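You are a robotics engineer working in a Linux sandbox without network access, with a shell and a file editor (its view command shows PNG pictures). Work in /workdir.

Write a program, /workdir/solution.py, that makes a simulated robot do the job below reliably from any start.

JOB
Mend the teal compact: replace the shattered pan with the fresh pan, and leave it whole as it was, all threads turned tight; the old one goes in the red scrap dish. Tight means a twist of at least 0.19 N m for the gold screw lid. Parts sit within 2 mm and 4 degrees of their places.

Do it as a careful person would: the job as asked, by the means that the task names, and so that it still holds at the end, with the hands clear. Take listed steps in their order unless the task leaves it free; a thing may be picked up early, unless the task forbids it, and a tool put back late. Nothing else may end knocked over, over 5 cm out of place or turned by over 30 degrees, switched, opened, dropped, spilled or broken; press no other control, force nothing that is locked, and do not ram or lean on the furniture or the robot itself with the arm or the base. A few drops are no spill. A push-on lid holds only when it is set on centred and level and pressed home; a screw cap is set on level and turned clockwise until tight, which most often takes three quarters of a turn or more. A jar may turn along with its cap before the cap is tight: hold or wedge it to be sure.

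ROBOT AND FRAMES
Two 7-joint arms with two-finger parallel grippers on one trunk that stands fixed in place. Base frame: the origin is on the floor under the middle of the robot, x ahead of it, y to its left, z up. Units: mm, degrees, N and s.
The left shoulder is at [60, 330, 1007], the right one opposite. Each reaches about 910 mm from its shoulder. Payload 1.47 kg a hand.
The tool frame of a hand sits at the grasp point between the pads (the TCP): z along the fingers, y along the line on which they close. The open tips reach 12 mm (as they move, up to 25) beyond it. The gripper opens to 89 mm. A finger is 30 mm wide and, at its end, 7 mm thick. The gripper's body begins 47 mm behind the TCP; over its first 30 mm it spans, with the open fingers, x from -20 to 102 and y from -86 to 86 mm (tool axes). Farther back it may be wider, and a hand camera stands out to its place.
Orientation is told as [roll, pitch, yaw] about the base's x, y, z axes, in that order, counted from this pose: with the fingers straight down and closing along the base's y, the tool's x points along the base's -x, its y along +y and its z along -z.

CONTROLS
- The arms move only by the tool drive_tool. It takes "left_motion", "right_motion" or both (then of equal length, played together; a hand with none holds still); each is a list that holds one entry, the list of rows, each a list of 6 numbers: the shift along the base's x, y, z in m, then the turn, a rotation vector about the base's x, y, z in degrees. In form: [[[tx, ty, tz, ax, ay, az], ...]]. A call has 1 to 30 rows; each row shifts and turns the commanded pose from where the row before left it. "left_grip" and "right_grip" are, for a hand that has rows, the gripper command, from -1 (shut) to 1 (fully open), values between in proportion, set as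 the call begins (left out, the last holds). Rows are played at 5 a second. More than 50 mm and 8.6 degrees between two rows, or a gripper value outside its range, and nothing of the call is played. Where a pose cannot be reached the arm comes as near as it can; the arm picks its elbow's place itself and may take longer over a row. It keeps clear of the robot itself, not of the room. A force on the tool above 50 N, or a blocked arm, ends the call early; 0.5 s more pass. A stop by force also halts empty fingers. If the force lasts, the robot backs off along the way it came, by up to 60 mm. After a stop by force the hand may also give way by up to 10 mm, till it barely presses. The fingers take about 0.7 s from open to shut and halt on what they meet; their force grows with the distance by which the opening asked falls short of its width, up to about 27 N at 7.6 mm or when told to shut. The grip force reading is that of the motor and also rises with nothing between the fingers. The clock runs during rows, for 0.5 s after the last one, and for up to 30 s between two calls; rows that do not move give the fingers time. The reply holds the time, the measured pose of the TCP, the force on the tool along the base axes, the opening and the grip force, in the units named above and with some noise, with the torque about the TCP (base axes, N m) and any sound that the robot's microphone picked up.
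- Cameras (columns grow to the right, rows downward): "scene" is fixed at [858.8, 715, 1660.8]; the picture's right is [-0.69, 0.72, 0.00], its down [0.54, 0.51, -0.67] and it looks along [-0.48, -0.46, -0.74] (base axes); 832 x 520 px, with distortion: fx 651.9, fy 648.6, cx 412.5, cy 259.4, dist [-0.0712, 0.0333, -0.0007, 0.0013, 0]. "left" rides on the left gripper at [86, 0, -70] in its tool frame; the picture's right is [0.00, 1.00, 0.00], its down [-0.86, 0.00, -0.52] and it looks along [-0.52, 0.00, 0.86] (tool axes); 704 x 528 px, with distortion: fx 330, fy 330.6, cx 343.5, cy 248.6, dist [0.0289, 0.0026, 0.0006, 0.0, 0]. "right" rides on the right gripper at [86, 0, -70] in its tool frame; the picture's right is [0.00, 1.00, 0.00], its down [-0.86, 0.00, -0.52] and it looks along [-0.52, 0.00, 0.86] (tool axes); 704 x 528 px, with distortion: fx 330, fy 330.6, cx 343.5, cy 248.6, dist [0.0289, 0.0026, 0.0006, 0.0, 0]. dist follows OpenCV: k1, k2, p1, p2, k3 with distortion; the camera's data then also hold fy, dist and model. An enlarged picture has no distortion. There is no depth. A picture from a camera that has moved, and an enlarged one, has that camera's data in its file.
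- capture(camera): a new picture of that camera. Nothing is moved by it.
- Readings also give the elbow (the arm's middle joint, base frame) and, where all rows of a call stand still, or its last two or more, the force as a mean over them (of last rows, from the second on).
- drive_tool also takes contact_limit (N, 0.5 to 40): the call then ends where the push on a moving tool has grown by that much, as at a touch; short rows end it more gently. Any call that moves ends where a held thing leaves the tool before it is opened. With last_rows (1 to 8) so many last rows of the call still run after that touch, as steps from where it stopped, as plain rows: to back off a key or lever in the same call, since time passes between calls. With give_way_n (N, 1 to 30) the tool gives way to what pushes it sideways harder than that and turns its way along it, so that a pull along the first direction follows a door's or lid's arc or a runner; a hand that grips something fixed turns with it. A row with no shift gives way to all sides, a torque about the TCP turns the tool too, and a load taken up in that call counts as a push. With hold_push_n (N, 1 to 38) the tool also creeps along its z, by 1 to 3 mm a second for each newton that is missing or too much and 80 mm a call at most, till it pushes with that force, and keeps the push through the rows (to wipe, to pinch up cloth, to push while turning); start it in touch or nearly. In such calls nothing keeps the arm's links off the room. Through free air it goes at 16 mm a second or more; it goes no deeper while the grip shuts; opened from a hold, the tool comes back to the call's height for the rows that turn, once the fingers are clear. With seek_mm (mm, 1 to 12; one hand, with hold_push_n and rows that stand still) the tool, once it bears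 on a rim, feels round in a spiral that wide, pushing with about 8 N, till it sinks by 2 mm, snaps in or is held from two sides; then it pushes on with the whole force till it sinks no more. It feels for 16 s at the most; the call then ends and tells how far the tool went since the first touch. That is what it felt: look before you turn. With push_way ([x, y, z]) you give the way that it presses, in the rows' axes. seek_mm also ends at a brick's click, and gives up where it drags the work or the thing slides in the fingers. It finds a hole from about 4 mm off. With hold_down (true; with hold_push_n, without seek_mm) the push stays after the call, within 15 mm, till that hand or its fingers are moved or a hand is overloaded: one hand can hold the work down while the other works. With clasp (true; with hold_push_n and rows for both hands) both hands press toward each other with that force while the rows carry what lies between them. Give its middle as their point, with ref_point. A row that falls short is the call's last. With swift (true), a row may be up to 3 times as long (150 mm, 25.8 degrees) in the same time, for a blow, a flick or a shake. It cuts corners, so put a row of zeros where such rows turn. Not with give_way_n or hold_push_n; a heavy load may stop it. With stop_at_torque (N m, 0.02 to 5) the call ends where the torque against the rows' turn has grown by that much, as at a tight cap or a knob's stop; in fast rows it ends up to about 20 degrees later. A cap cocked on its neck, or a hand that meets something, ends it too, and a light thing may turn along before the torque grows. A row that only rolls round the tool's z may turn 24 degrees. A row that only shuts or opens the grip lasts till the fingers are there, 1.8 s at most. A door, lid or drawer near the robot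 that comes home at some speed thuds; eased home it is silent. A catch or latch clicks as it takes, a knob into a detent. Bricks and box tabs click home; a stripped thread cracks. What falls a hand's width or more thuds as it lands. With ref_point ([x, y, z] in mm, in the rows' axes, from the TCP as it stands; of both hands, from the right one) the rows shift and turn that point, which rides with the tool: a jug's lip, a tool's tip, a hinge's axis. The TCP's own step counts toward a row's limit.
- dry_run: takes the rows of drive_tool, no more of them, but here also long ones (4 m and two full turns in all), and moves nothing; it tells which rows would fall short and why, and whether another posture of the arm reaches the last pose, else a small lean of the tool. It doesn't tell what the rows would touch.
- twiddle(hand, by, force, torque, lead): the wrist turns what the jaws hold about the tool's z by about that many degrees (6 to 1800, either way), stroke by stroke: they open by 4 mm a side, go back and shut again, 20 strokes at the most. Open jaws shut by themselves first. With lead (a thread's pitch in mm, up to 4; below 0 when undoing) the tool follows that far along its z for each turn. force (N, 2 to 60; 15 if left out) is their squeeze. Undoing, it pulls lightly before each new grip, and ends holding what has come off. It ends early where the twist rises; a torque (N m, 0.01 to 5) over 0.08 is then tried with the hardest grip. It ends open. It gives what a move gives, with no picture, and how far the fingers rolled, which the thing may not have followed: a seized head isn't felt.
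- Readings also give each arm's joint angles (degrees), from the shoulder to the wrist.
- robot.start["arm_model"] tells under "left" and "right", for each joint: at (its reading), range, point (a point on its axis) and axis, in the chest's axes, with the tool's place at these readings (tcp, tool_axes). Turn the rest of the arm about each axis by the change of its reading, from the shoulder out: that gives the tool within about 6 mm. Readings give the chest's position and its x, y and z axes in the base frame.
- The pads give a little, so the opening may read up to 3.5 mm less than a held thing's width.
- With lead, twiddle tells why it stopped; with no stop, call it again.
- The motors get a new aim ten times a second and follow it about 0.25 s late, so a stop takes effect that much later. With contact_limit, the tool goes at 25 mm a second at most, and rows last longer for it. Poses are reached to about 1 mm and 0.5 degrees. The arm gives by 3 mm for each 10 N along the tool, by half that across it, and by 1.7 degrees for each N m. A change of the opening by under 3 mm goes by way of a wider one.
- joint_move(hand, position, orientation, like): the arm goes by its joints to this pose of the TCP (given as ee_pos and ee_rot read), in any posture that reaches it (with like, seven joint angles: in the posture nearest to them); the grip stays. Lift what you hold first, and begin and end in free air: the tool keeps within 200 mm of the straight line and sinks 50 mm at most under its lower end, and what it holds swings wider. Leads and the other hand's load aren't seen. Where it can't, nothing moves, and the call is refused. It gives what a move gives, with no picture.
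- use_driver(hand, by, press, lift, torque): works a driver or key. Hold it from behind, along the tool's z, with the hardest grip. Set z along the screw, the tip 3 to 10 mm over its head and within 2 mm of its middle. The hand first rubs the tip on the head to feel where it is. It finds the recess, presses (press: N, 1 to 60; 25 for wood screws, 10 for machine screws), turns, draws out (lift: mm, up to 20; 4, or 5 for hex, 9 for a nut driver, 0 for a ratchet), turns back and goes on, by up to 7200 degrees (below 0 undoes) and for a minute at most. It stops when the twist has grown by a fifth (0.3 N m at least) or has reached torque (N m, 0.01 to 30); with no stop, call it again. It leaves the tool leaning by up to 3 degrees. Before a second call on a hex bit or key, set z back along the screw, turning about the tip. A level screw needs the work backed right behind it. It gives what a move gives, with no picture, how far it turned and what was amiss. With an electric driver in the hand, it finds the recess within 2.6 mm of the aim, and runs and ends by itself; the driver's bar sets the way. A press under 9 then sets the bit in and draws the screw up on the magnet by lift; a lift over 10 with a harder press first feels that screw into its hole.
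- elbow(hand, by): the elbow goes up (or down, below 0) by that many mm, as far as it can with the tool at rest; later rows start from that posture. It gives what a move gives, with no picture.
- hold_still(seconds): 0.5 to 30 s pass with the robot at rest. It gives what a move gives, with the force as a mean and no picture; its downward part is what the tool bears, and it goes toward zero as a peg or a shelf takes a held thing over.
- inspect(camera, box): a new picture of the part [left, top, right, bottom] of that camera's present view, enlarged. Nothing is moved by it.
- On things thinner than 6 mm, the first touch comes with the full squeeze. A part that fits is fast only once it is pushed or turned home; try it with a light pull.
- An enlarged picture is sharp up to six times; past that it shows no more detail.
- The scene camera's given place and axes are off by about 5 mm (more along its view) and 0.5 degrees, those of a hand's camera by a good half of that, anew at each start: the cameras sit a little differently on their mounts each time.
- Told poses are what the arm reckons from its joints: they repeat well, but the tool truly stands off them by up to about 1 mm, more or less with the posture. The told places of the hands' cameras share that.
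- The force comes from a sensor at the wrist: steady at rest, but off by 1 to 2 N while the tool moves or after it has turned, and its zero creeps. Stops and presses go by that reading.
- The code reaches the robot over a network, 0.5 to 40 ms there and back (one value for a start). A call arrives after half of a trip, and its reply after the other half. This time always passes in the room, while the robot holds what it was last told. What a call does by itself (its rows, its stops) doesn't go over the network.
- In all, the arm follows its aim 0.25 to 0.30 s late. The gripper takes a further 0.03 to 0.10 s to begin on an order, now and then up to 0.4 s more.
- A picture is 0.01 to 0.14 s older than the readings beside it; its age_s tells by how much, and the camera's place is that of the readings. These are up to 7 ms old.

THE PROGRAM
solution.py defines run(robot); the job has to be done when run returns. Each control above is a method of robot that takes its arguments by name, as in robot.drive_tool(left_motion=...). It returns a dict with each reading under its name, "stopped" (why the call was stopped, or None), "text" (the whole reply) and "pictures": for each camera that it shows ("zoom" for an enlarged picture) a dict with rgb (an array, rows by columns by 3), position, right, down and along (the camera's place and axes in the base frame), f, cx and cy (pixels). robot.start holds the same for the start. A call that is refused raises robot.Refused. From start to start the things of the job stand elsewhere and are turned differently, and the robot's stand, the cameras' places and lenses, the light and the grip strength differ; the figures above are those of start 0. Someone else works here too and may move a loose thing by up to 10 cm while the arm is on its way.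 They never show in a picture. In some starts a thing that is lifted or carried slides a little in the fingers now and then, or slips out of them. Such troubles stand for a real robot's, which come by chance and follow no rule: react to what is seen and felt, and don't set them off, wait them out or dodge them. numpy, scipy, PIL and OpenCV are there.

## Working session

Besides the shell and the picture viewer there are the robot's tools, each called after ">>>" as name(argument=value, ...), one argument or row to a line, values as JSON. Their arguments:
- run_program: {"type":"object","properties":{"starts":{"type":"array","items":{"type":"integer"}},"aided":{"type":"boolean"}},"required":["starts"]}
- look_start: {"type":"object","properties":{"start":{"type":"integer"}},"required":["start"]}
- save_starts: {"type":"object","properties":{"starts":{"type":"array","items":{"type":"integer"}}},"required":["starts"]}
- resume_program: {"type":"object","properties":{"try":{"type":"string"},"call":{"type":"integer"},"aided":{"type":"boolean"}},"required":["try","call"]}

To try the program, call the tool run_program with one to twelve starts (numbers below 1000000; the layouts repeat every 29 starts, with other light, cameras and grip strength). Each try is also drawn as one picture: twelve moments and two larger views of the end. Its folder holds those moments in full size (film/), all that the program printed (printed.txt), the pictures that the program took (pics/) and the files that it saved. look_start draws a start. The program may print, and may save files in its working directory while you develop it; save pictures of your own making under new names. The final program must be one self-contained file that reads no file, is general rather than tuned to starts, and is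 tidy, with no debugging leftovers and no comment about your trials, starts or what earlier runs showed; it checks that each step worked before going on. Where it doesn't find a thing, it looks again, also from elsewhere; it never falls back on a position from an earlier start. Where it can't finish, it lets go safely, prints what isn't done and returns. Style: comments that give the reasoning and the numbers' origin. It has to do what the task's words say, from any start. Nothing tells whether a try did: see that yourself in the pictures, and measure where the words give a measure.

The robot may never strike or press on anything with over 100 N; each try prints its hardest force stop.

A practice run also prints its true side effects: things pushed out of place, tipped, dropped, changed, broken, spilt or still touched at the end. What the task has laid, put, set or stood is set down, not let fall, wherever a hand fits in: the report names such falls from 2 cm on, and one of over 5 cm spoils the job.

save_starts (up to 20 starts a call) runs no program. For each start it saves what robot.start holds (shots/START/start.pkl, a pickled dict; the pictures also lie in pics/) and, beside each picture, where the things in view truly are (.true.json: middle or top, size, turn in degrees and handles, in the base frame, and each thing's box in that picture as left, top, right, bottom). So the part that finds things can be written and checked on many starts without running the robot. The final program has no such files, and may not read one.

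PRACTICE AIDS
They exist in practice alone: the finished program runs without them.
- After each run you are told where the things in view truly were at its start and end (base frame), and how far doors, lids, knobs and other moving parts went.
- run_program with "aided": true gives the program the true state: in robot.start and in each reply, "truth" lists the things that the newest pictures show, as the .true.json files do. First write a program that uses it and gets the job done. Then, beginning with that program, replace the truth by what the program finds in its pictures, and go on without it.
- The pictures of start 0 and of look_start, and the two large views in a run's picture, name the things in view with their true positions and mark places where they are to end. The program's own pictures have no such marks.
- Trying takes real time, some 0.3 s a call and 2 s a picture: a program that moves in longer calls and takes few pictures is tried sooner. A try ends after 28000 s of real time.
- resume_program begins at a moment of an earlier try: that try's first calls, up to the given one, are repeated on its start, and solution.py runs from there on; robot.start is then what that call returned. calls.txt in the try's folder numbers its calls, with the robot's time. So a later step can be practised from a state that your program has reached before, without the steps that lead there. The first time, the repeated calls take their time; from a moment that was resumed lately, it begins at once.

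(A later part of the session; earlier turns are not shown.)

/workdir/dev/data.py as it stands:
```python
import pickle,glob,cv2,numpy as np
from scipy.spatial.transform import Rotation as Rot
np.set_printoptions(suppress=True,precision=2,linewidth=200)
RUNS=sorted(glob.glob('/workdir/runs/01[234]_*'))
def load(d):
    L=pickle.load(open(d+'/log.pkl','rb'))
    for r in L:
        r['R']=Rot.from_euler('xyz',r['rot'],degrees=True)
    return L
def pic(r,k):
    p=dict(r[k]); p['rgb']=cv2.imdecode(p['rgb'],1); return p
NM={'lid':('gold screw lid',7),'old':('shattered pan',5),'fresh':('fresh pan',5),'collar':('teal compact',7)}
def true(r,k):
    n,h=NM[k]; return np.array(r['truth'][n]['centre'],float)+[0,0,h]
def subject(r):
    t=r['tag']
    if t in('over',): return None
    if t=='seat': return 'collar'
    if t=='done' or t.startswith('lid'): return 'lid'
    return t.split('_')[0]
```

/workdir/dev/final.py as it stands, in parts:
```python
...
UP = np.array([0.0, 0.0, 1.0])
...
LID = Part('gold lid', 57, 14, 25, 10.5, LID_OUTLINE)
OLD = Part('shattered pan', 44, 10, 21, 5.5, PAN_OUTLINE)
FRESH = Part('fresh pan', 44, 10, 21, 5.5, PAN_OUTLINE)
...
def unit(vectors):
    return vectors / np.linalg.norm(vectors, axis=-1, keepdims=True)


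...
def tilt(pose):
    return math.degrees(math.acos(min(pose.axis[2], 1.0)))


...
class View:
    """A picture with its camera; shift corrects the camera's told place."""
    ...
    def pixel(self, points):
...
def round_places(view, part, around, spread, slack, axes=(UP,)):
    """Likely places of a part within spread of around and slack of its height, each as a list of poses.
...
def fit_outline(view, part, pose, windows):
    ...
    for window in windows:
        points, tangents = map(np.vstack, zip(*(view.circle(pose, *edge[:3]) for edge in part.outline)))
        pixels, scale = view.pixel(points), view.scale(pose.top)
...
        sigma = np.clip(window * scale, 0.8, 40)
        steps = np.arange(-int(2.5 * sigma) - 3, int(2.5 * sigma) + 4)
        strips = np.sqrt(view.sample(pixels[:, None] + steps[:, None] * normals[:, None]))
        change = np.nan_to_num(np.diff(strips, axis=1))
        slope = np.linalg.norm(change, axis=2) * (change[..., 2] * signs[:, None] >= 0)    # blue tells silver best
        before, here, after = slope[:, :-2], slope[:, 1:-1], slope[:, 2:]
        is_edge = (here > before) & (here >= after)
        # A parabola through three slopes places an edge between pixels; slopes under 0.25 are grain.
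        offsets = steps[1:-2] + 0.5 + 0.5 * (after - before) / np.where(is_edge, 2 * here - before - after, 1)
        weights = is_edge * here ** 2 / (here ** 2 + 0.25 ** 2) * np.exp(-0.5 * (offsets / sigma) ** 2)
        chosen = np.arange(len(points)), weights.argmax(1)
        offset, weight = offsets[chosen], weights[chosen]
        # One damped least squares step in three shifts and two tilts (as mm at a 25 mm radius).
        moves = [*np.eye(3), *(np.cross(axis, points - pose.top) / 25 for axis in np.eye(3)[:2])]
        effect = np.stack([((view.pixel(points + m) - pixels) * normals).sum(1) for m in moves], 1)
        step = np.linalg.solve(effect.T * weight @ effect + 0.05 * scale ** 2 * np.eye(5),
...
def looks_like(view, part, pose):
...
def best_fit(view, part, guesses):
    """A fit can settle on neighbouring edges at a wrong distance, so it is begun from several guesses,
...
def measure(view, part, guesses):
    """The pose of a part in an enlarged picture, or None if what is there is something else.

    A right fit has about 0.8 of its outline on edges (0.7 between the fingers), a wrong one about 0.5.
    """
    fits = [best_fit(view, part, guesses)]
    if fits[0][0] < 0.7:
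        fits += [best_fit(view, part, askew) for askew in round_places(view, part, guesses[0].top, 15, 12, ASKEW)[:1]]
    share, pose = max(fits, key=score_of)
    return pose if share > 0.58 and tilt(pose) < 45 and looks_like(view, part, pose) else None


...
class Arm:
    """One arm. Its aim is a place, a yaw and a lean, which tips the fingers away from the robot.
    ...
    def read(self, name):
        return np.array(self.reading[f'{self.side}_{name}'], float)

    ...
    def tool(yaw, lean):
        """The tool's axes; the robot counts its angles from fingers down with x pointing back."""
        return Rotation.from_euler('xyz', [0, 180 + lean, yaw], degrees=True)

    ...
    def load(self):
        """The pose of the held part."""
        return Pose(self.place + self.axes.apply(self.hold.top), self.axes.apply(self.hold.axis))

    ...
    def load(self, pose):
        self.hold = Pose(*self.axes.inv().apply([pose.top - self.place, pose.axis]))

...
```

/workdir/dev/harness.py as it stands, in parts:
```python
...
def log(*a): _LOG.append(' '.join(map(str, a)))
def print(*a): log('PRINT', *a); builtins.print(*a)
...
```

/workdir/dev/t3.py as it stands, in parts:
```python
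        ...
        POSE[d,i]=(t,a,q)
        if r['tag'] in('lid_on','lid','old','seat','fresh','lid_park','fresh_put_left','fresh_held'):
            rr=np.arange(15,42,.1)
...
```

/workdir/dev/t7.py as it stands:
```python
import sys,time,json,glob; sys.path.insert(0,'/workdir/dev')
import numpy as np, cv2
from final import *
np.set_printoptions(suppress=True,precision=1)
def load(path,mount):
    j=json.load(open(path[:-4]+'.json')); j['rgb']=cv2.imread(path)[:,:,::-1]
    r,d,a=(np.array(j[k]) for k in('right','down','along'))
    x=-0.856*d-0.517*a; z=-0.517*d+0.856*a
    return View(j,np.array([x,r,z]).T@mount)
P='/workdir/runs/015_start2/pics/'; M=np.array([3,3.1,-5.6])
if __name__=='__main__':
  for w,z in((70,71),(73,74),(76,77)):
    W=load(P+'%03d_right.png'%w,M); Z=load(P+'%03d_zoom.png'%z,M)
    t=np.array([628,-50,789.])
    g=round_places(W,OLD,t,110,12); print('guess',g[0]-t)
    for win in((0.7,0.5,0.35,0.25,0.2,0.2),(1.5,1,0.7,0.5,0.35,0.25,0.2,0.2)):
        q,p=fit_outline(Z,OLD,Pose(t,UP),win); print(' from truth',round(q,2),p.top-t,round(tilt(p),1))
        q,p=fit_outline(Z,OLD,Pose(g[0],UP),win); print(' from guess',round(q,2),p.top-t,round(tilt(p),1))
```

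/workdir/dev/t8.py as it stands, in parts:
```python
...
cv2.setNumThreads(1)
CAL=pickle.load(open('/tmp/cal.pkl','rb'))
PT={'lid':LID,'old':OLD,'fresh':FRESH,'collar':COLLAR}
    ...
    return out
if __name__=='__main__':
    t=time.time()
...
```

View /tmp/m.png

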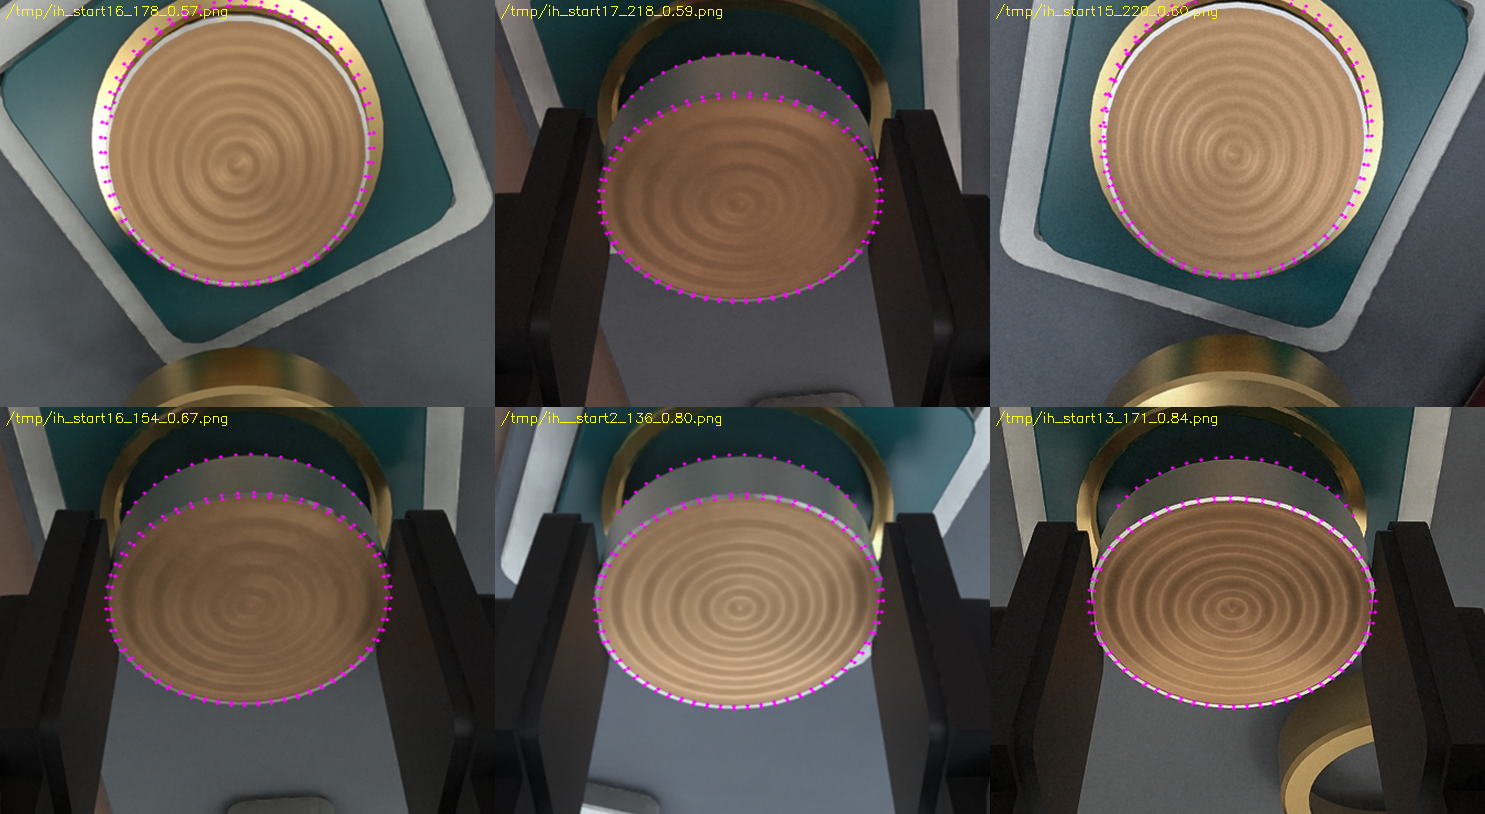

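```bash
cd /workdir; cat > dev/t9.py <<'E'
"""in-hand fresh pan: error along the camera direction, against the grasp-time estimate (from logs)"""
import sys,os,re,pickle; sys.path.insert(0,'/workdir/dev')
from t7 import *
import final
def cases():
    out=[]
    for d in sorted(glob.glob('/workdir/runs/01[67]_*')+glob.glob('/workdir/runs/020_*')):
        L=open(d+'/log.txt').read().split('\n'); last=None; hold=None
        zs=[(f,json.load(open(f))) for f in sorted(glob.glob(d+'/pics/*_zoom.json'))]
        for i,l in enumerate(L):
            m=re.match(r'\d+ ([lr]) (\S+) \S+ (\[.*?\]) (\[.*?\])',l)
            if m:
                pos=np.array(eval(m.group(3))); R=Rotation.from_euler('xyz',eval(m.group(4)),degrees=True)*Arm.tool(0,0); what=m.group(2)
                if 'close_in/grip' in what and last: hold=(R.inv().apply(last[0]-pos),last[1])
            m=re.match(r'  LOOK . fresh pan \[(.*?)\] tilt (\S+).*mount \[(.*?)\]',l)
            if m:
                top=np.array(m.group(1).split(),float); mount=np.array(m.group(3).split(),float)
                if 'set_down/carry' in what and hold and hold[1]<2:
                    cam=pos+R.apply([86,0,-70])
                    f,j=min(zs,key=lambda z:np.linalg.norm(z[1]['position']-cam)+np.linalg.norm(load(z[0][:-4]+'png',mount).pixel(top)-[352,264])/50 if np.linalg.norm(z[1]['position']-cam)<3 else 99)
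                    out.append((f[:-4]+'png',mount,pos,R,hold[0]))
                else: last=(top,float(m.group(2)))
    return out
if not os.path.exists('/tmp/ihc.pkl'): pickle.dump(cases(),open('/tmp/ihc.pkl','wb'))
for f,mount,pos,R,hold in pickle.load(open('/tmp/ihc.pkl','rb')):
    Z=load(f,mount); t=pos+R.apply(hold)
    q,p=best_fit(Z,FRESH,round_places(Z,FRESH,t,10,12)[0])
    e=R.inv().apply(p.top-t); ray=R.inv().apply(unit(t-Z.eye)); across=np.cross(ray,[0,1,0])
    print(f[14:25],'q %.2f'%q,'err tool',e,'along %.1f across %.1f'%(e@ray,e@across),'tilt %.1f'%tilt(p),'hold',hold)
E
python3 dev/t9.py; cp dev/final.py /tmp/final_blue.py; python3 - <<'E'
s=open('/workdir/dev/final.py').read()
a="        slope = np.linalg.norm(change, axis=2) * (change[..., 2] * signs[:, None] >= 0)    # blue tells silver best\n"
assert a in s
s=s.replace(a,'''        slope = np.linalg.norm(change, axis=2)
        powder_ends = change[..., 2] - change[..., 1] > 0.1 * slope
''')
s=s.replace("        is_edge = (here > before) & (here >= after)\n","        is_edge = (here > before) & (here >= after) & (np.where(powder_ends[:, 1:-1], 1, -1) * signs[:, None] >= 0)\n")
open('/workdir/dev/final.py','w').write(s)
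E
echo; python3 dev/t9.py
```

```text
016_start0/ q 0.73 err tool [-0.7  0.5  0.3] along 0.7 across 0.3 tilt 0.9 hold [ 0.8 -0.4 18. ]
016_start1/ q 0.78 err tool [-0.8 -1.   0.3] along 0.7 across 0.3 tilt 1.1 hold [-0.   0.5 18.9]
016_start10 q 0.67 err tool [-0.3  1.4  0.3] along 0.5 across 0.0 tilt 1.9 hold [ 0.6  0.1 17.9]
016_start10 q 0.74 err tool [-0.2 -0.   0.4] along 0.4 across -0.1 tilt 0.6 hold [ 0.   0.2 17.7]
016_start11 q 0.68 err tool [0.5 0.3 1.4] along 0.7 across -1.3 tilt 1.4 hold [ 0.4 -0.2 18.3]
016_start2/ q 0.80 err tool [ 0.9 -0.4 -0.5] along -1.0 across -0.3 tilt 2.8 hold [-0.6  0.5 18.9]
016_start9/ q 0.69 err tool [-0.4  1.1  0.3] along 0.4 across 0.0 tilt 2.3 hold [-0.5 -0.3 18. ]
017_start12 q 0.75 err tool [ 0.2  0.4 -0.3] along -0.3 across 0.1 tilt 1.8 hold [-0.4 -0.3 17.2]
017_start4/ q 0.82 err tool [ 0.3 -0.9  0.4] along 0.1 across -0.5 tilt 0.7 hold [-0.1  0.4 18. ]
017_start5/ q 0.63 err tool [-0.7 -0.7  0.6] along 0.9 across 0.1 tilt 1.6 hold [ 0.2  0.4 18.9]
017_start6/ q 0.77 err tool [-0.6  0.4  0.2] along 0.5 across 0.2 tilt 1.8 hold [ 0.2 -0.6 17.8]
017_start8/ q 0.82 err tool [-0.1 -0.5 -0.5] along -0.3 across 0.4 tilt 0.9 hold [ 0.2 -0.2 18.2]
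020_start13 q 0.84 err tool [-0.1  0.7  0.3] along 0.2 across -0.2 tilt 0.6 hold [ 0.2 -0.6 18.8]
020_start14 q 0.76 err tool [-0.5 -0.   0.2] along 0.5 across 0.2 tilt 0.8 hold [ 0.2  0.  18. ]
020_start15 q 0.71 err tool [-0.1  0.2  0.4] along 0.3 across -0.2 tilt 2.1 hold [ 0.5 -0.  18.4]
020_start16 q 0.67 err tool [-1.3 -0.4  0.6] along 1.3 across 0.5 tilt 1.6 hold [ 0.6 -0.7 17.8]
020_start17 q 0.59 err tool [-1.3 -1.   0.6] along 1.3 across 0.5 tilt 0.9 hold [-0.3  0.2 18.4]
020_start18 q 0.76 err tool [0.  0.2 0.1] along 0.1 across -0.1 tilt 1.2 hold [-0.8 -0.3 18.5]

016_start0/ q 0.66 err tool [-0.5  0.4  0.1] along 0.4 across 0.3 tilt 0.9 hold [ 0.8 -0.4 18. ]
016_start1/ q 0.79 err tool [-0.4 -0.9 -0. ] along 0.2 across 0.3 tilt 1.1 hold [-0.   0.5 18.9]
016_start10 q 0.65 err tool [ 0.1  1.3 -0.2] along -0.2 across 0.1 tilt 2.0 hold [ 0.6  0.1 17.9]
016_start10 q 0.74 err tool [ 0.  -0.   0.1] along 0.1 across -0.1 tilt 0.5 hold [ 0.   0.2 17.7]
016_start11 q 0.63 err tool [1.  0.3 0.8] along -0.1 across -1.3 tilt 1.3 hold [ 0.4 -0.2 18.3]
016_start2/ q 0.80 err tool [ 1.  -0.4 -0.6] along -1.1 across -0.3 tilt 2.8 hold [-0.6  0.5 18.9]
016_start9/ q 0.60 err tool [ 0.5  1.  -0.5] along -0.7 across 0.1 tilt 2.3 hold [-0.5 -0.3 18. ]
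017_start12 q 0.66 err tool [ 0.4  0.3 -0.5] along -0.6 across 0.1 tilt 1.9 hold [-0.4 -0.3 17.2]
017_start4/ q 0.78 err tool [ 0.3 -0.9  0.4] along 0.1 across -0.5 tilt 0.7 hold [-0.1  0.4 18. ]
017_start5/ q 0.65 err tool [-0.  -0.8 -0. ] along -0.0 across 0.0 tilt 1.0 hold [ 0.2  0.4 18.9]
017_start6/ q 0.74 err tool [-0.   0.2 -0.3] along -0.2 across 0.2 tilt 1.9 hold [ 0.2 -0.6 17.8]
017_start8/ q 0.80 err tool [-0.1 -0.5 -0.5] along -0.3 across 0.4 tilt 0.9 hold [ 0.2 -0.2 18.2]
020_start13 q 0.75 err tool [-0.1  0.7  0.3] along 0.3 across -0.2 tilt 0.6 hold [ 0.2 -0.6 18.8]
020_start14 q 0.77 err tool [-0.3 -0.1  0. ] along 0.2 across 0.2 tilt 0.6 hold [ 0.2  0.  18. ]
020_start15 q 0.67 err tool [ 0.3  0.1 -0. ] along -0.2 across -0.2 tilt 2.0 hold [ 0.5 -0.  18.4]
020_start16 q 0.60 err tool [-0.6 -0.3 -0.1] along 0.3 across 0.5 tilt 1.6 hold [ 0.6 -0.7 17.8]
020_start17 q 0.55 err tool [-0.4 -1.2 -0.3] along 0.1 across 0.5 tilt 0.2 hold [-0.3  0.2 18.4]
020_start18 q 0.75 err tool [0.1 0.2 0. ] along -0.1 across -0.1 tilt 1.2 hold [-0.8 -0.3 18.5]
```

```bash
cd /workdir; export OMP_NUM_THREADS=1 OPENBLAS_NUM_THREADS=1; python3 dev/t8.py; cat > dev/t10.py <<'E'
"""false fits: every part type on every zoom, at several wrong expected heights"""
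import sys,time; sys.path.insert(0,'/workdir/dev')
from data import *
import final; from final import *
import collections
from multiprocessing import Pool
cv2.setNumThreads(1)
CAL=pickle.load(open('/tmp/cal.pkl','rb'))
PT={'lid':LID,'old':OLD,'fresh':FRESH,'collar':COLLAR}
def job(d):
    out=[]
    for i,r in enumerate(load(d)):
        k=subject(r)
        if r['tag'] not in('lid_on','old','seat','fresh','fresh_put_left','done','lid','old_put_left'): continue
        c=CAL[d,r['side']]; sh=-(r['R'].apply(c[:3])+[c[3],c[4],0])
        W=View(pic(r,'wide'),sh); Z=View(pic(r,'zoom'),sh); T=true(r,k)
        for n,part in PT.items():
          for dz in ((-14,14) if n==k else (0,)):
            around=T+dz*UP
            for g in round_places(W,part,around,30,12)[:1]:
                q,p=best_fit(Z,part,g)
                if np.linalg.norm(p.top-true(r,n))>2.5 and tilt(p)<45 and looks_like(Z,part,p) and abs(p.top[2]-around[2])<20:
                    out.append((r['tag'],n,round(q,2),(p.top-T).round(0).tolist(),round(tilt(p))))
    return out
if __name__=='__main__':
    with Pool(2) as P: R=sum(P.map(job,RUNS[::2]),[])
    S=collections.defaultdict(list)
    for x in R: S[x[:2]].append(x[2:])
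    for k,x in S.items(): print(k,len(x),sorted(x)[::-1][:3])
E
python3 dev/t10.py
```

```text
lid_on 40 ok 40 rank 0 0 q [0.68 0.8 ] emax [0.7 1.1 0.7] tilt 0.7
lid_held 40 ok 40 rank 0 0 q [0.79 0.85] emax [0.9 0.6 0.8] tilt 0.9
lid_park 20 ok 20 rank 0 0 q [0.79 0.85] emax [1.  0.6 0.7] tilt 1.2
lid_park_left 20 ok 20 rank 0 0 q [0.71 0.82] emax [0.8 1.  0.8] tilt 0.6
old 20 ok 18 rank 0 0 q [0.57 0.68] emax [0.9 0.6 1.3] tilt 0.7
old_held 20 ok 20 rank 0 0 q [0.66 0.72] emax [0.8 0.5 0.5] tilt 1.4
old_put 20 ok 20 rank 0 0 q [0.64 0.72] emax [0.8 0.9 0.8] tilt 1.4
old_put_left 20 ok 20 rank 0 0 q [0.59 0.7 ] emax [0.9 0.9 1.3] tilt 1.0
seat 20 ok 20 rank 0 0 q [0.86 0.9 ] emax [1.3 0.9 1.3] tilt 0.6
fresh 20 ok 20 rank 0 0 q [0.8  0.87] emax [0.5 0.6 0.5] tilt 0.8
fresh_held 20 ok 19 rank 0 0 q [0.55 0.65] emax [0.9 0.6 0.9] tilt 3.0
fresh_put 20 ok 20 rank 0 0 q [0.65 0.76] emax [0.8 0.7 0.7] tilt 3.0
fresh_put_left 20 ok 20 rank 0 0 q [0.76 0.82] emax [0.6 0.7 1.1] tilt 0.7
lid 20 ok 20 rank 0 0 q [0.71 0.83] emax [0.6 0.5 1.2] tilt 0.7
lid_over 20 ok 20 rank 0 0 q [0.78 0.84] emax [0.6 0.7 0.8] tilt 0.6
done 20 ok 20 rank 0 0 q [0.76 0.83] emax [0.4 0.5 0.8] tilt 0.6
('start19', 'old', 0, np.float64(0.5722370165244092), array([ 0.27, -0.04,  0.43]), 0.46918489664812724, False)
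('start20', 'old', 0, np.float64(0.5723901674362859), array([0.92, 0.24, 1.34]), 0.05399769379209172, False)
('start20', 'fresh_held', 0, np.float64(0.54997721071112), array([ 0.42, -0.2 ,  0.4 ]), 0.9113309392425515, False)
136.18253326416016
('seat', 'lid') 9 [(np.float64(0.42), [-6.0, 3.0, -9.0], 0), (np.float64(0.41), [-5.0, 2.0, -9.0], 1), (np.float64(0.39), [-5.0, 2.0, -8.0], 0)]
('fresh_put_left', 'lid') 4 [(np.float64(0.39), [-4.0, 2.0, -17.0], 3), (np.float64(0.39), [-7.0, 3.0, -19.0], 9), (np.float64(0.38), [-7.0, 3.0, -18.0], 6)]
('lid', 'collar') 4 [(np.float64(0.38), [-1.0, 7.0, 7.0], 4), (np.float64(0.37), [1.0, 8.0, 8.0], 4), (np.float64(0.36), [1.0, 8.0, 8.0], 4)]
('done', 'collar') 1 [(np.float64(0.45), [-3.0, 1.0, -11.0], 9)]
('done', 'fresh') 1 [(np.float64(0.43), [-1.0, 1.0, -5.0], 4)]
('old', 'lid') 2 [(np.float64(0.4), [-1.0, -2.0, -7.0], 7), (np.float64(0.38), [-3.0, -2.0, -9.0], 8)]
('lid_on', 'old') 1 [(np.float64(0.39), [1.0, 0.0, -2.0], 3)]
```

```bash
cd /workdir; export OMP_NUM_THREADS=1 OPENBLAS_NUM_THREADS=1; python3 - <<'E'
s=open('/workdir/dev/final.py').read()
def rep(a,b):
    global s
    assert s.count(a)==1,(s.count(a),a)
    s=s.replace(a,b)
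rep('''        powder_ends = change[..., 2] - change[..., 1] > 0.1 * slope
''','''        # From powder onto the silver rim the picture turns brighter or, in shadow, less yellow.
        onto_silver = np.where((change[..., 2] > 0) | (change[..., 2] - change[..., 1] > 0.1 * slope), 1, -1)
''')
rep("(np.where(powder_ends[:, 1:-1], 1, -1) * signs[:, None] >= 0)","(onto_silver[:, 1:-1] * signs[:, None] >= 0)")
rep("share > 0.58","share > 0.52")
open('/workdir/dev/final.py','w').write(s)
E
python3 dev/t9.py | cut -c1-75; python3 dev/t8.py | grep "old\|fresh"; python3 dev/t10.py
```

```text
016_start0/ q 0.63 err tool [-0.5  0.4  0.1] along 0.4 across 0.3 tilt 0.9 
016_start1/ q 0.76 err tool [-0.5 -0.9 -0. ] along 0.3 across 0.3 tilt 1.1 
016_start10 q 0.63 err tool [ 0.1  1.3 -0.2] along -0.1 across 0.1 tilt 2.0
016_start10 q 0.74 err tool [ 0.  -0.   0.1] along 0.1 across -0.1 tilt 0.5
016_start11 q 0.60 err tool [1.  0.3 0.9] along -0.1 across -1.3 tilt 1.3 h
016_start2/ q 0.80 err tool [ 1.  -0.4 -0.6] along -1.1 across -0.3 tilt 2.
016_start9/ q 0.58 err tool [ 0.4  1.  -0.5] along -0.7 across 0.1 tilt 2.3
017_start12 q 0.66 err tool [ 0.4  0.3 -0.5] along -0.6 across 0.1 tilt 1.9
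017_start4/ q 0.82 err tool [ 0.3 -0.9  0.4] along 0.1 across -0.5 tilt 0.7
017_start5/ q 0.59 err tool [-0.  -0.8 -0. ] along -0.0 across 0.0 tilt 1.0
017_start6/ q 0.72 err tool [ 0.   0.2 -0.4] along -0.3 across 0.2 tilt 1.9
017_start8/ q 0.81 err tool [-0.1 -0.5 -0.5] along -0.3 across 0.4 tilt 0.9
020_start13 q 0.83 err tool [-0.   0.7  0.3] along 0.2 across -0.2 tilt 0.6
020_start14 q 0.76 err tool [-0.3 -0.1  0. ] along 0.2 across 0.2 tilt 0.6 
020_start15 q 0.65 err tool [ 0.3  0.1 -0. ] along -0.2 across -0.2 tilt 2.
020_start16 q 0.57 err tool [-0.6 -0.3 -0.1] along 0.4 across 0.5 tilt 1.6 
020_start17 q 0.50 err tool [-0.4 -1.2 -0.5] along -0.1 across 0.7 tilt 1.2
020_start18 q 0.75 err tool [0.1 0.2 0. ] along -0.1 across -0.1 tilt 1.2 h
old 20 ok 20 rank 0 0 q [0.69 0.83] emax [0.6 0.4 0.5] tilt 0.8
old_held 20 ok 20 rank 0 0 q [0.67 0.75] emax [0.8 0.4 0.6] tilt 1.4
old_put 20 ok 20 rank 0 0 q [0.64 0.74] emax [0.8 0.8 0.8] tilt 1.4
old_put_left 20 ok 20 rank 0 0 q [0.68 0.83] emax [0.8 0.8 1.1] tilt 0.9
fresh 20 ok 20 rank 0 0 q [0.8  0.87] emax [0.5 0.6 0.5] tilt 0.8
fresh_held 20 ok 20 rank 0 0 q [0.55 0.65] emax [0.8 0.6 0.9] tilt 3.0
fresh_put 20 ok 20 rank 0 0 q [0.65 0.75] emax [0.8 0.7 0.7] tilt 3.0
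fresh_put_left 20 ok 20 rank 0 0 q [0.76 0.82] emax [0.6 0.7 1.2] tilt 0.7
('lid_on', 'old') 9 [(np.float64(0.45), [1.0, -2.0, 3.0], 0), (np.float64(0.43), [1.0, 2.0, 3.0], 0), (np.float64(0.39), [-1.0, -2.0, 1.0], 3)]
('seat', 'lid') 9 [(np.float64(0.42), [-6.0, 3.0, -9.0], 0), (np.float64(0.41), [-5.0, 2.0, -9.0], 1), (np.float64(0.39), [-5.0, 2.0, -8.0], 0)]
('fresh_put_left', 'lid') 4 [(np.float64(0.39), [-4.0, 2.0, -17.0], 3), (np.float64(0.39), [-7.0, 3.0, -19.0], 9), (np.float64(0.38), [-7.0, 3.0, -18.0], 6)]
('lid', 'collar') 4 [(np.float64(0.38), [-1.0, 7.0, 7.0], 4), (np.float64(0.37), [1.0, 8.0, 8.0], 4), (np.float64(0.36), [1.0, 8.0, 8.0], 4)]
('done', 'collar') 1 [(np.float64(0.45), [-3.0, 1.0, -11.0], 9)]
('old', 'lid') 2 [(np.float64(0.4), [-1.0, -2.0, -7.0], 7), (np.float64(0.38), [-3.0, -2.0, -9.0], 8)]
('done', 'fresh') 1 [(np.float64(0.47), [2.0, 0.0, -1.0], 5)]
```

```bash
cd /workdir && wc -l dev/final.py && sed -n 1,330p dev/final.py
```

```text
1018 dev/final.py
"""Mend the teal compact.

The gold lid is unscrewed and laid on the work board, the shattered pan is set into the red dish,
the fresh pan into the compact, and the lid is screwed down again.

Lid, pans and the compact's collar are round and of known size, so one enlarged picture from a
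hand camera gives a part's place and tilt. Every part is looked at just before it is gripped, in
the fingers just before it is set down, and once more afterwards. A step that did not work is
begun again from what is then seen. Units: mm, degrees, N and N m, in the base frame.
"""
import itertools
import math
import operator
from collections import namedtuple
from contextlib import suppress

import cv2
import numpy as np
from scipy.signal import fftconvolve
from scipy.spatial.transform import Rotation

UP = np.array([0.0, 0.0, 1.0])
# Axes of a part that has fallen and lies askew on something: every 12 degrees, up to 36.
ASKEW = [Rotation.from_euler('yz', [12 * ring, 60 * k / ring], degrees=True).apply(UP)
         for ring in (1, 2, 3) for k in range(6 * ring)]

# The parts' sizes. level: height of the top over the board when the part is in the compact.
# bite: how far below the top the fingertips hold it; in the compact they then stay clear of what
# is underneath. outline: the circles that show as edges, each as radius, depth below the top, half
# angle of the arc (on the camera's side) that the part does not hide itself, and 1 or -1 where it
# is always brighter outside or inside the edge, as at a pan's thin silver rim.
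Part = namedtuple('Part', 'name width height level bite outline')
PAN_OUTLINE = ((21.3, 0, 180, 1), (22, 0, 180, -1), (22, 10, 60, 0))
LID_OUTLINE = ((22, 0, 180, 0), (27.5, 0, 180, 0), (28.5, 1, 120, 0), (28.5, 14, 60, 0))
LID = Part('gold lid', 57, 14, 25, 10.5, LID_OUTLINE)
OLD = Part('shattered pan', 44, 10, 21, 5.5, PAN_OUTLINE)
FRESH = Part('fresh pan', 44, 10, 21, 5.5, PAN_OUTLINE)
COLLAR = Part('empty compact', 52, 3, 14, 0, ((23.2, 0, 180, 0), (26, 0, 180, 0)))
STACK = (LID, OLD, FRESH, COLLAR)    # what can be uppermost in the compact
BODY, COMPACT_RADIUS = 11, 43        # the teal body: its height, and out to the corners of its 64 mm square
DISH_SIDE, DISH_FLOOR, DISH_RIM = 105, 4, 16
PITCH = 2.5                          # of the lid's thread, which is one turn long
TIGHT = 0.27                         # the 0.19 asked for plus a margin; twice this would shift the board

HOVER = 42       # TCP over a part's top when it is looked at: the fingers then hide none of it ...
CARRY = 26       # underside of a carried part over the board: 5 mm over a pan in the compact
SPARE = 14       # opening beyond a part's width; more would only bring the fingers near other things
TRIES = 8

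Pose = namedtuple('Pose', 'top axis')
score_of = operator.itemgetter(0)


class Mishap(Exception):
    """A move did not end as planned; the step can be begun again."""


class Stuck(Exception):
    """The job cannot go on."""


def unit(vectors):
    return vectors / np.linalg.norm(vectors, axis=-1, keepdims=True)


def apart(a, b):
    """Distance as seen from above."""
    return np.linalg.norm(np.asarray(a)[..., :2] - np.asarray(b)[..., :2], axis=-1)


def at_height(point, z):
    return np.array([point[0], point[1], z], float)


def tilt(pose):
    return math.degrees(math.acos(min(pose.axis[2], 1.0)))


def underside(part, pose):
    """The middle of a part's bottom, lowered to the height of its lowest point."""
    return pose.top - part.height * pose.axis - part.width / 2 * math.sin(math.radians(tilt(pose))) * UP


def tip_reach(gap):
    """How far the fingertips stand beyond the TCP: they swing forward as they close."""
    return np.interp(gap, [0, 36, 45, 58, 67, 76, 89], [24.3, 24.3, 23.6, 21.2, 19.4, 17.0, 12.2])


# ---------------------------------------------------------------------------------------- seeing

class View:
    """A picture with its camera; shift corrects the camera's told place."""

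    def __init__(self, picture, shift=0.0):
        self.rgb = cv2.GaussianBlur(picture['rgb'].astype(np.float32), (0, 0), 0.8)
        self.eye = np.array(picture['position']) + shift
        self.axes = np.array([picture['right'], picture['down'], picture['along']])
        self.focal = np.array([picture['f'], picture.get('fy', picture['f'])])
        self.middle = np.array([picture['cx'], picture['cy']])
        self.dist = picture.get('dist', np.zeros(5))

    def pixel(self, points):
        seen = (points - self.eye) @ self.axes.T
        x, y = np.clip(np.moveaxis(seen[..., :2] / np.maximum(seen[..., 2:], 1), -1, 0), -2, 2)
        k1, k2, p1, p2, k3 = self.dist
        r2 = x * x + y * y
        radial = 1 + r2 * (k1 + r2 * (k2 + r2 * k3))
        u = x * radial + 2 * p1 * x * y + p2 * (r2 + 2 * x * x)
        v = y * radial + 2 * p2 * x * y + p1 * (r2 + 2 * y * y)
        return np.stack([u, v], -1) * self.focal + self.middle

    def scale(self, point):
        """Pixels per mm at a point."""
        return self.focal[0] / max((point - self.eye) @ self.axes[2], 1)

    def sample(self, pixels):
        """Colours at a grid of pixels; not a number outside the picture."""
        return cv2.remap(self.rgb, pixels.astype(np.float32), None, cv2.INTER_LINEAR,
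                         borderValue=(np.nan,) * 3)

    def flat(self, centre, half, cell, axis=UP):
        """A square about centre and across axis: its grid of points, and their colours."""
        steps = np.arange(-half, half + 1, cell)
        along_x = unit(np.cross([0, 1, 0], axis))
        grid = centre + steps[:, None, None] * along_x + steps[:, None] * np.cross(axis, along_x)
        return grid, self.sample(self.pixel(grid))

    def circle(self, pose, radius, depth=0, span=180):
        """Points every 3 degrees on a circle about a part's axis, and the tangents there."""
        near = unit(np.cross(pose.axis, np.cross(self.eye - pose.top, pose.axis)))
        angles = np.radians(np.arange(1.5 - span, span, 3))[:, None]
        outward = np.cos(angles) * near + np.sin(angles) * np.cross(pose.axis, near)
        return pose.top - depth * pose.axis + radius * outward, np.cross(pose.axis, outward)

    def band(self, pose, radii, depth=0, span=180):
        """Colours on such circles, a row for each radius."""
        return self.sample(self.pixel(np.stack([self.circle(pose, r, depth, span)[0] for r in radii])))


def hsv(rgb):
    hue, saturation, value = np.moveaxis(cv2.cvtColor(rgb, cv2.COLOR_RGB2HSV), -1, 0)
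    return (hue + 30) % 360 - 30, saturation, value


# The colour classes are wide, so that a colour cast does not matter; shape tells the rest.
def red(rgb, least=0.2):
    """Where it mirrors a lamp the dish is pale; a search asks for more saturation, to rule out wood."""
    hue, saturation, value = hsv(rgb)
    return (hue > -15) & (hue < 11) & (saturation > least) & (value > 45)


def warm(rgb):
    """Powder or gold; where gold mirrors a lamp it is white."""
    hue, saturation, value = hsv(rgb)
    return (hue > 15) & (hue < 70) & (saturation > 0.2) | (value > 225)


def teal(rgb):
    hue, saturation, _ = hsv(rgb)
    return (hue > 145) & (hue < 202) & (saturation > 0.14)


def round_places(view, part, around, spread, slack, axes=(UP,)):
    """Likely places of a part within spread of around and slack of its height, each as a list of poses.

    The picture is laid flat at several heights, across each of the axes, and matched with the
    part's top circles. Edge directions are doubled and edge strengths levelled, so that contrast
    and its sign drop out. A match counts in full only where the part has powder's or gold's colour.
    """
    rim = 31
    x, y = np.mgrid[-rim:rim + 1, -rim:rim + 1]
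    radius = np.hypot(x, y)
    ring = sum(np.exp(-0.5 * (radius - r) ** 2) for r, depth, *_ in part.outline if depth == 0)
    template = ring / ring.sum() * np.exp(-2j * np.arctan2(y, x))
    face = radius < 19 if part in (OLD, FRESH) else abs(radius - 24.6) < 1
    peaks = []
    for axis, rise in itertools.product(axes, np.linspace(-slack, slack, 7)):
        grid, rgb = view.flat(around + rise * UP, spread + rim, 1, axis)
        along_x, along_y = np.gradient(np.sqrt(rgb), axis=(0, 1))
        edges = np.nan_to_num(((along_x + 1j * along_y) ** 2).sum(2))
        score = fftconvolve(edges / (np.abs(edges) + 0.1), template, 'valid').real
        score *= np.clip(fftconvolve(warm(rgb), face / face.sum(), 'valid') / 0.8, 0.3, 1)
        best = (score == cv2.dilate(score, np.ones((15, 15)))) & (score > 0.2)
        peaks += [(s, Pose(top, axis)) for s, top in zip(score[best], grid[rim:-rim, rim:-rim][best])]
    places = []
    # Of two like matches the one nearer to the expected place comes first.
    for _, pose in sorted(peaks, key=lambda peak: apart(peak[1].top, around) / 500 - peak[0])[:200]:
        sight = unit(pose.top - view.eye)
        same = [poses for poses in places if np.linalg.norm(np.cross(poses[0].top - view.eye, sight)) < 15]
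        if same:
            same[0].append(pose)
        else:
            places.append([pose])
    return places[:3]


def fit_outline(view, part, pose, windows):
    """Draws the part's outline onto the picture's edges, sought within ever narrower windows (mm).

    Returns the share of the outline that lies on an edge, and the pose.
    """
    signs = np.concatenate([np.full(2 * span // 3, sign) for *_, span, sign in part.outline])
    for window in windows:
        points, tangents = map(np.vstack, zip(*(view.circle(pose, *edge[:3]) for edge in part.outline)))
        pixels, scale = view.pixel(points), view.scale(pose.top)
        normals = unit(view.pixel(points + tangents) - pixels + 1e-9)[:, ::-1] * [-1, 1]
        sigma = np.clip(window * scale, 0.8, 40)
        steps = np.arange(-int(2.5 * sigma) - 3, int(2.5 * sigma) + 4)
        strips = np.sqrt(view.sample(pixels[:, None] + steps[:, None] * normals[:, None]))
        change = np.nan_to_num(np.diff(strips, axis=1))
        slope = np.linalg.norm(change, axis=2)
        # From powder onto the silver rim the picture turns brighter or, in shadow, less yellow.
        onto_silver = np.where((change[..., 2] > 0) | (change[..., 2] - change[..., 1] > 0.1 * slope), 1, -1)
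        before, here, after = slope[:, :-2], slope[:, 1:-1], slope[:, 2:]
        is_edge = (here > before) & (here >= after) & (onto_silver[:, 1:-1] * signs[:, None] >= 0)
        # A parabola through three slopes places an edge between pixels; slopes under 0.25 are grain.
        offsets = steps[1:-2] + 0.5 + 0.5 * (after - before) / np.where(is_edge, 2 * here - before - after, 1)
        weights = is_edge * here ** 2 / (here ** 2 + 0.25 ** 2) * np.exp(-0.5 * (offsets / sigma) ** 2)
        chosen = np.arange(len(points)), weights.argmax(1)
        offset, weight = offsets[chosen], weights[chosen]
        # One damped least squares step in three shifts and two tilts (as mm at a 25 mm radius).
        moves = [*np.eye(3), *(np.cross(axis, points - pose.top) / 25 for axis in np.eye(3)[:2])]
        effect = np.stack([((view.pixel(points + m) - pixels) * normals).sum(1) for m in moves], 1)
        step = np.linalg.solve(effect.T * weight @ effect + 0.05 * scale ** 2 * np.eye(5),
                               effect.T @ (weight * offset))
        pose = Pose(pose.top + step[:3], Rotation.from_rotvec([*step[3:] / 25, 0]).apply(pose.axis))
    return weight.mean(), pose


def looks_like(view, part, pose):
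    inside, ring = view.band(pose, range(6, 19)), view.band(pose, [24, 25])
    if part is LID:
        return warm(ring).mean() > 0.8
    if part is COLLAR:
        return warm(ring).mean() > 0.7 > warm(inside).mean()
    # Going round, a fresh pan's ridges keep their brightness (2 % from step to step); cracks do not (15 %).
    light = inside.sum(2)
    cracked = np.abs(light - np.roll(light, 2, axis=1)).mean() > 0.065 * light.mean()
    return warm(inside).mean() > 0.7 and cracked == (part is OLD)


def best_fit(view, part, guesses):
    """A fit can settle on neighbouring edges at a wrong distance, so it is begun from several guesses,
    and again from nearer and farther."""
    windows = (3, 2, 1.5, 1, 0.7, 0.5, 0.35, 0.25, 0.2, 0.2)
    fits = [fit_outline(view, part, guess, windows[skip:]) for guess in guesses[:7] for skip in (0, 2)]
    _, rough = max(fits, key=score_of)
    fits += [fit_outline(view, part, Pose(rough.top + k * (rough.top - view.eye), rough.axis), windows[2:])
             for k in (-0.06, -0.03, 0.03, 0.06)]
    return max(fits, key=score_of)


def measure(view, part, guesses):
    """The pose of a part in an enlarged picture, or None if what is there is something else.

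    A right fit has about 0.8 of its outline on edges (0.7 between the fingers), a wrong one about 0.5.
    """
    fits = [best_fit(view, part, guesses)]
    if fits[0][0] < 0.7:
        fits += [best_fit(view, part, askew) for askew in round_places(view, part, guesses[0].top, 15, 12, ASKEW)[:1]]
    share, pose = max(fits, key=score_of)
    return pose if share > 0.52 and tilt(pose) < 45 and looks_like(view, part, pose) else None


def dish_from_afar(views):
    """Where two of the views agree on a red patch of the dish's size, at any table's height."""
    cell = 7
    side = DISH_SIDE // cell
    best, place = 0.3, None
    for z in range(500, 1000, 5):
        matches = []
        for view in views:
            grid, rgb = view.flat(np.array([650, 0, z]), 600, cell)
            inside, all_round = (cv2.boxFilter(red(rgb, 0.38).astype(np.float32), -1, (n, n), normalize=False)
                                 for n in (side, side + 8))
            matches.append(np.maximum(inside - (all_round - inside), 0) / side ** 2)
        second, first = np.sort(matches, axis=0)[-2:]
        agreed = np.sqrt(first * second)
        if agreed.max() > best:
            best, place = agreed.max(), grid.reshape(-1, 3)[agreed.argmax()]
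    return place


def dish_from_above(view, around):
    """The dish's middle, if all four sides are in view. At half its height, its walls shift it least."""
    grid, rgb = view.flat(around, 250, 2)
    patches, _ = cv2.findContours(red(rgb, 0.38).astype(np.uint8), cv2.RETR_EXTERNAL, cv2.CHAIN_APPROX_NONE)
    for patch in sorted(patches, key=cv2.contourArea, reverse=True):
        (column, row), sides, _ = cv2.minAreaRect(patch)
        if all(abs(2 * side - DISH_SIDE) < 14 for side in sides):
            return grid[round(row), round(column)]
    return None


def free_spots(view, compact):
    """Places with a lid's radius and 6 mm more of bare board all round.

    Bare board has the tint that prevails beside the compact, and is neither dark like a finger nor
    white like the compact's frame.
    """
    grid, rgb = view.flat(compact, 200, 2)
    board = np.nanmedian(rgb[np.abs(apart(grid, compact) - 70) < 10], axis=0)
    light = rgb.sum(2) / board.sum()
    tint = rgb / (rgb.sum(2, keepdims=True) + 1) - board / board.sum()
    bare = (np.abs(tint).max(2) < 0.025) & (light > 0.55) & (light < 1.35)
    bare = np.pad(cv2.medianBlur(bare.astype(np.uint8), 3), 1)
    room = 2 * cv2.distanceTransform(bare, cv2.DIST_L2, 5)[1:-1, 1:-1]
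    return grid[room > LID.width / 2 + 6]


# ---------------------------------------------------------------------------------------- moving

class Arm:
    """One arm. Its aim is a place, a yaw and a lean, which tips the fingers away from the robot.

    Roll is the yaw counted from the arm's heading. The wrist's range covers rolls from 50 to 310;
    at 180 the hand camera is on the far side.
    """

    def __init__(self, robot, side):
        self.robot, self.side = robot, side
        self.shoulder = np.add(robot.start['chest position'], robot.start['arm_model'][side]['point'][0])
        self.home = self.shoulder + [400, 0, 30]       # high, and out of the other arm's way
        self.reading = robot.start
        self.yaw, self.lean = 180.0, 0.0
        self.mount = np.zeros(3)                       # correction of the camera's place, tool axes
        self.calibrated = False
        self.held = None                               # the part in the fingers ...
        self.hold = None                               # ... and its pose in the tool's frame
        self.close_up = None                           # the last enlarged picture
```

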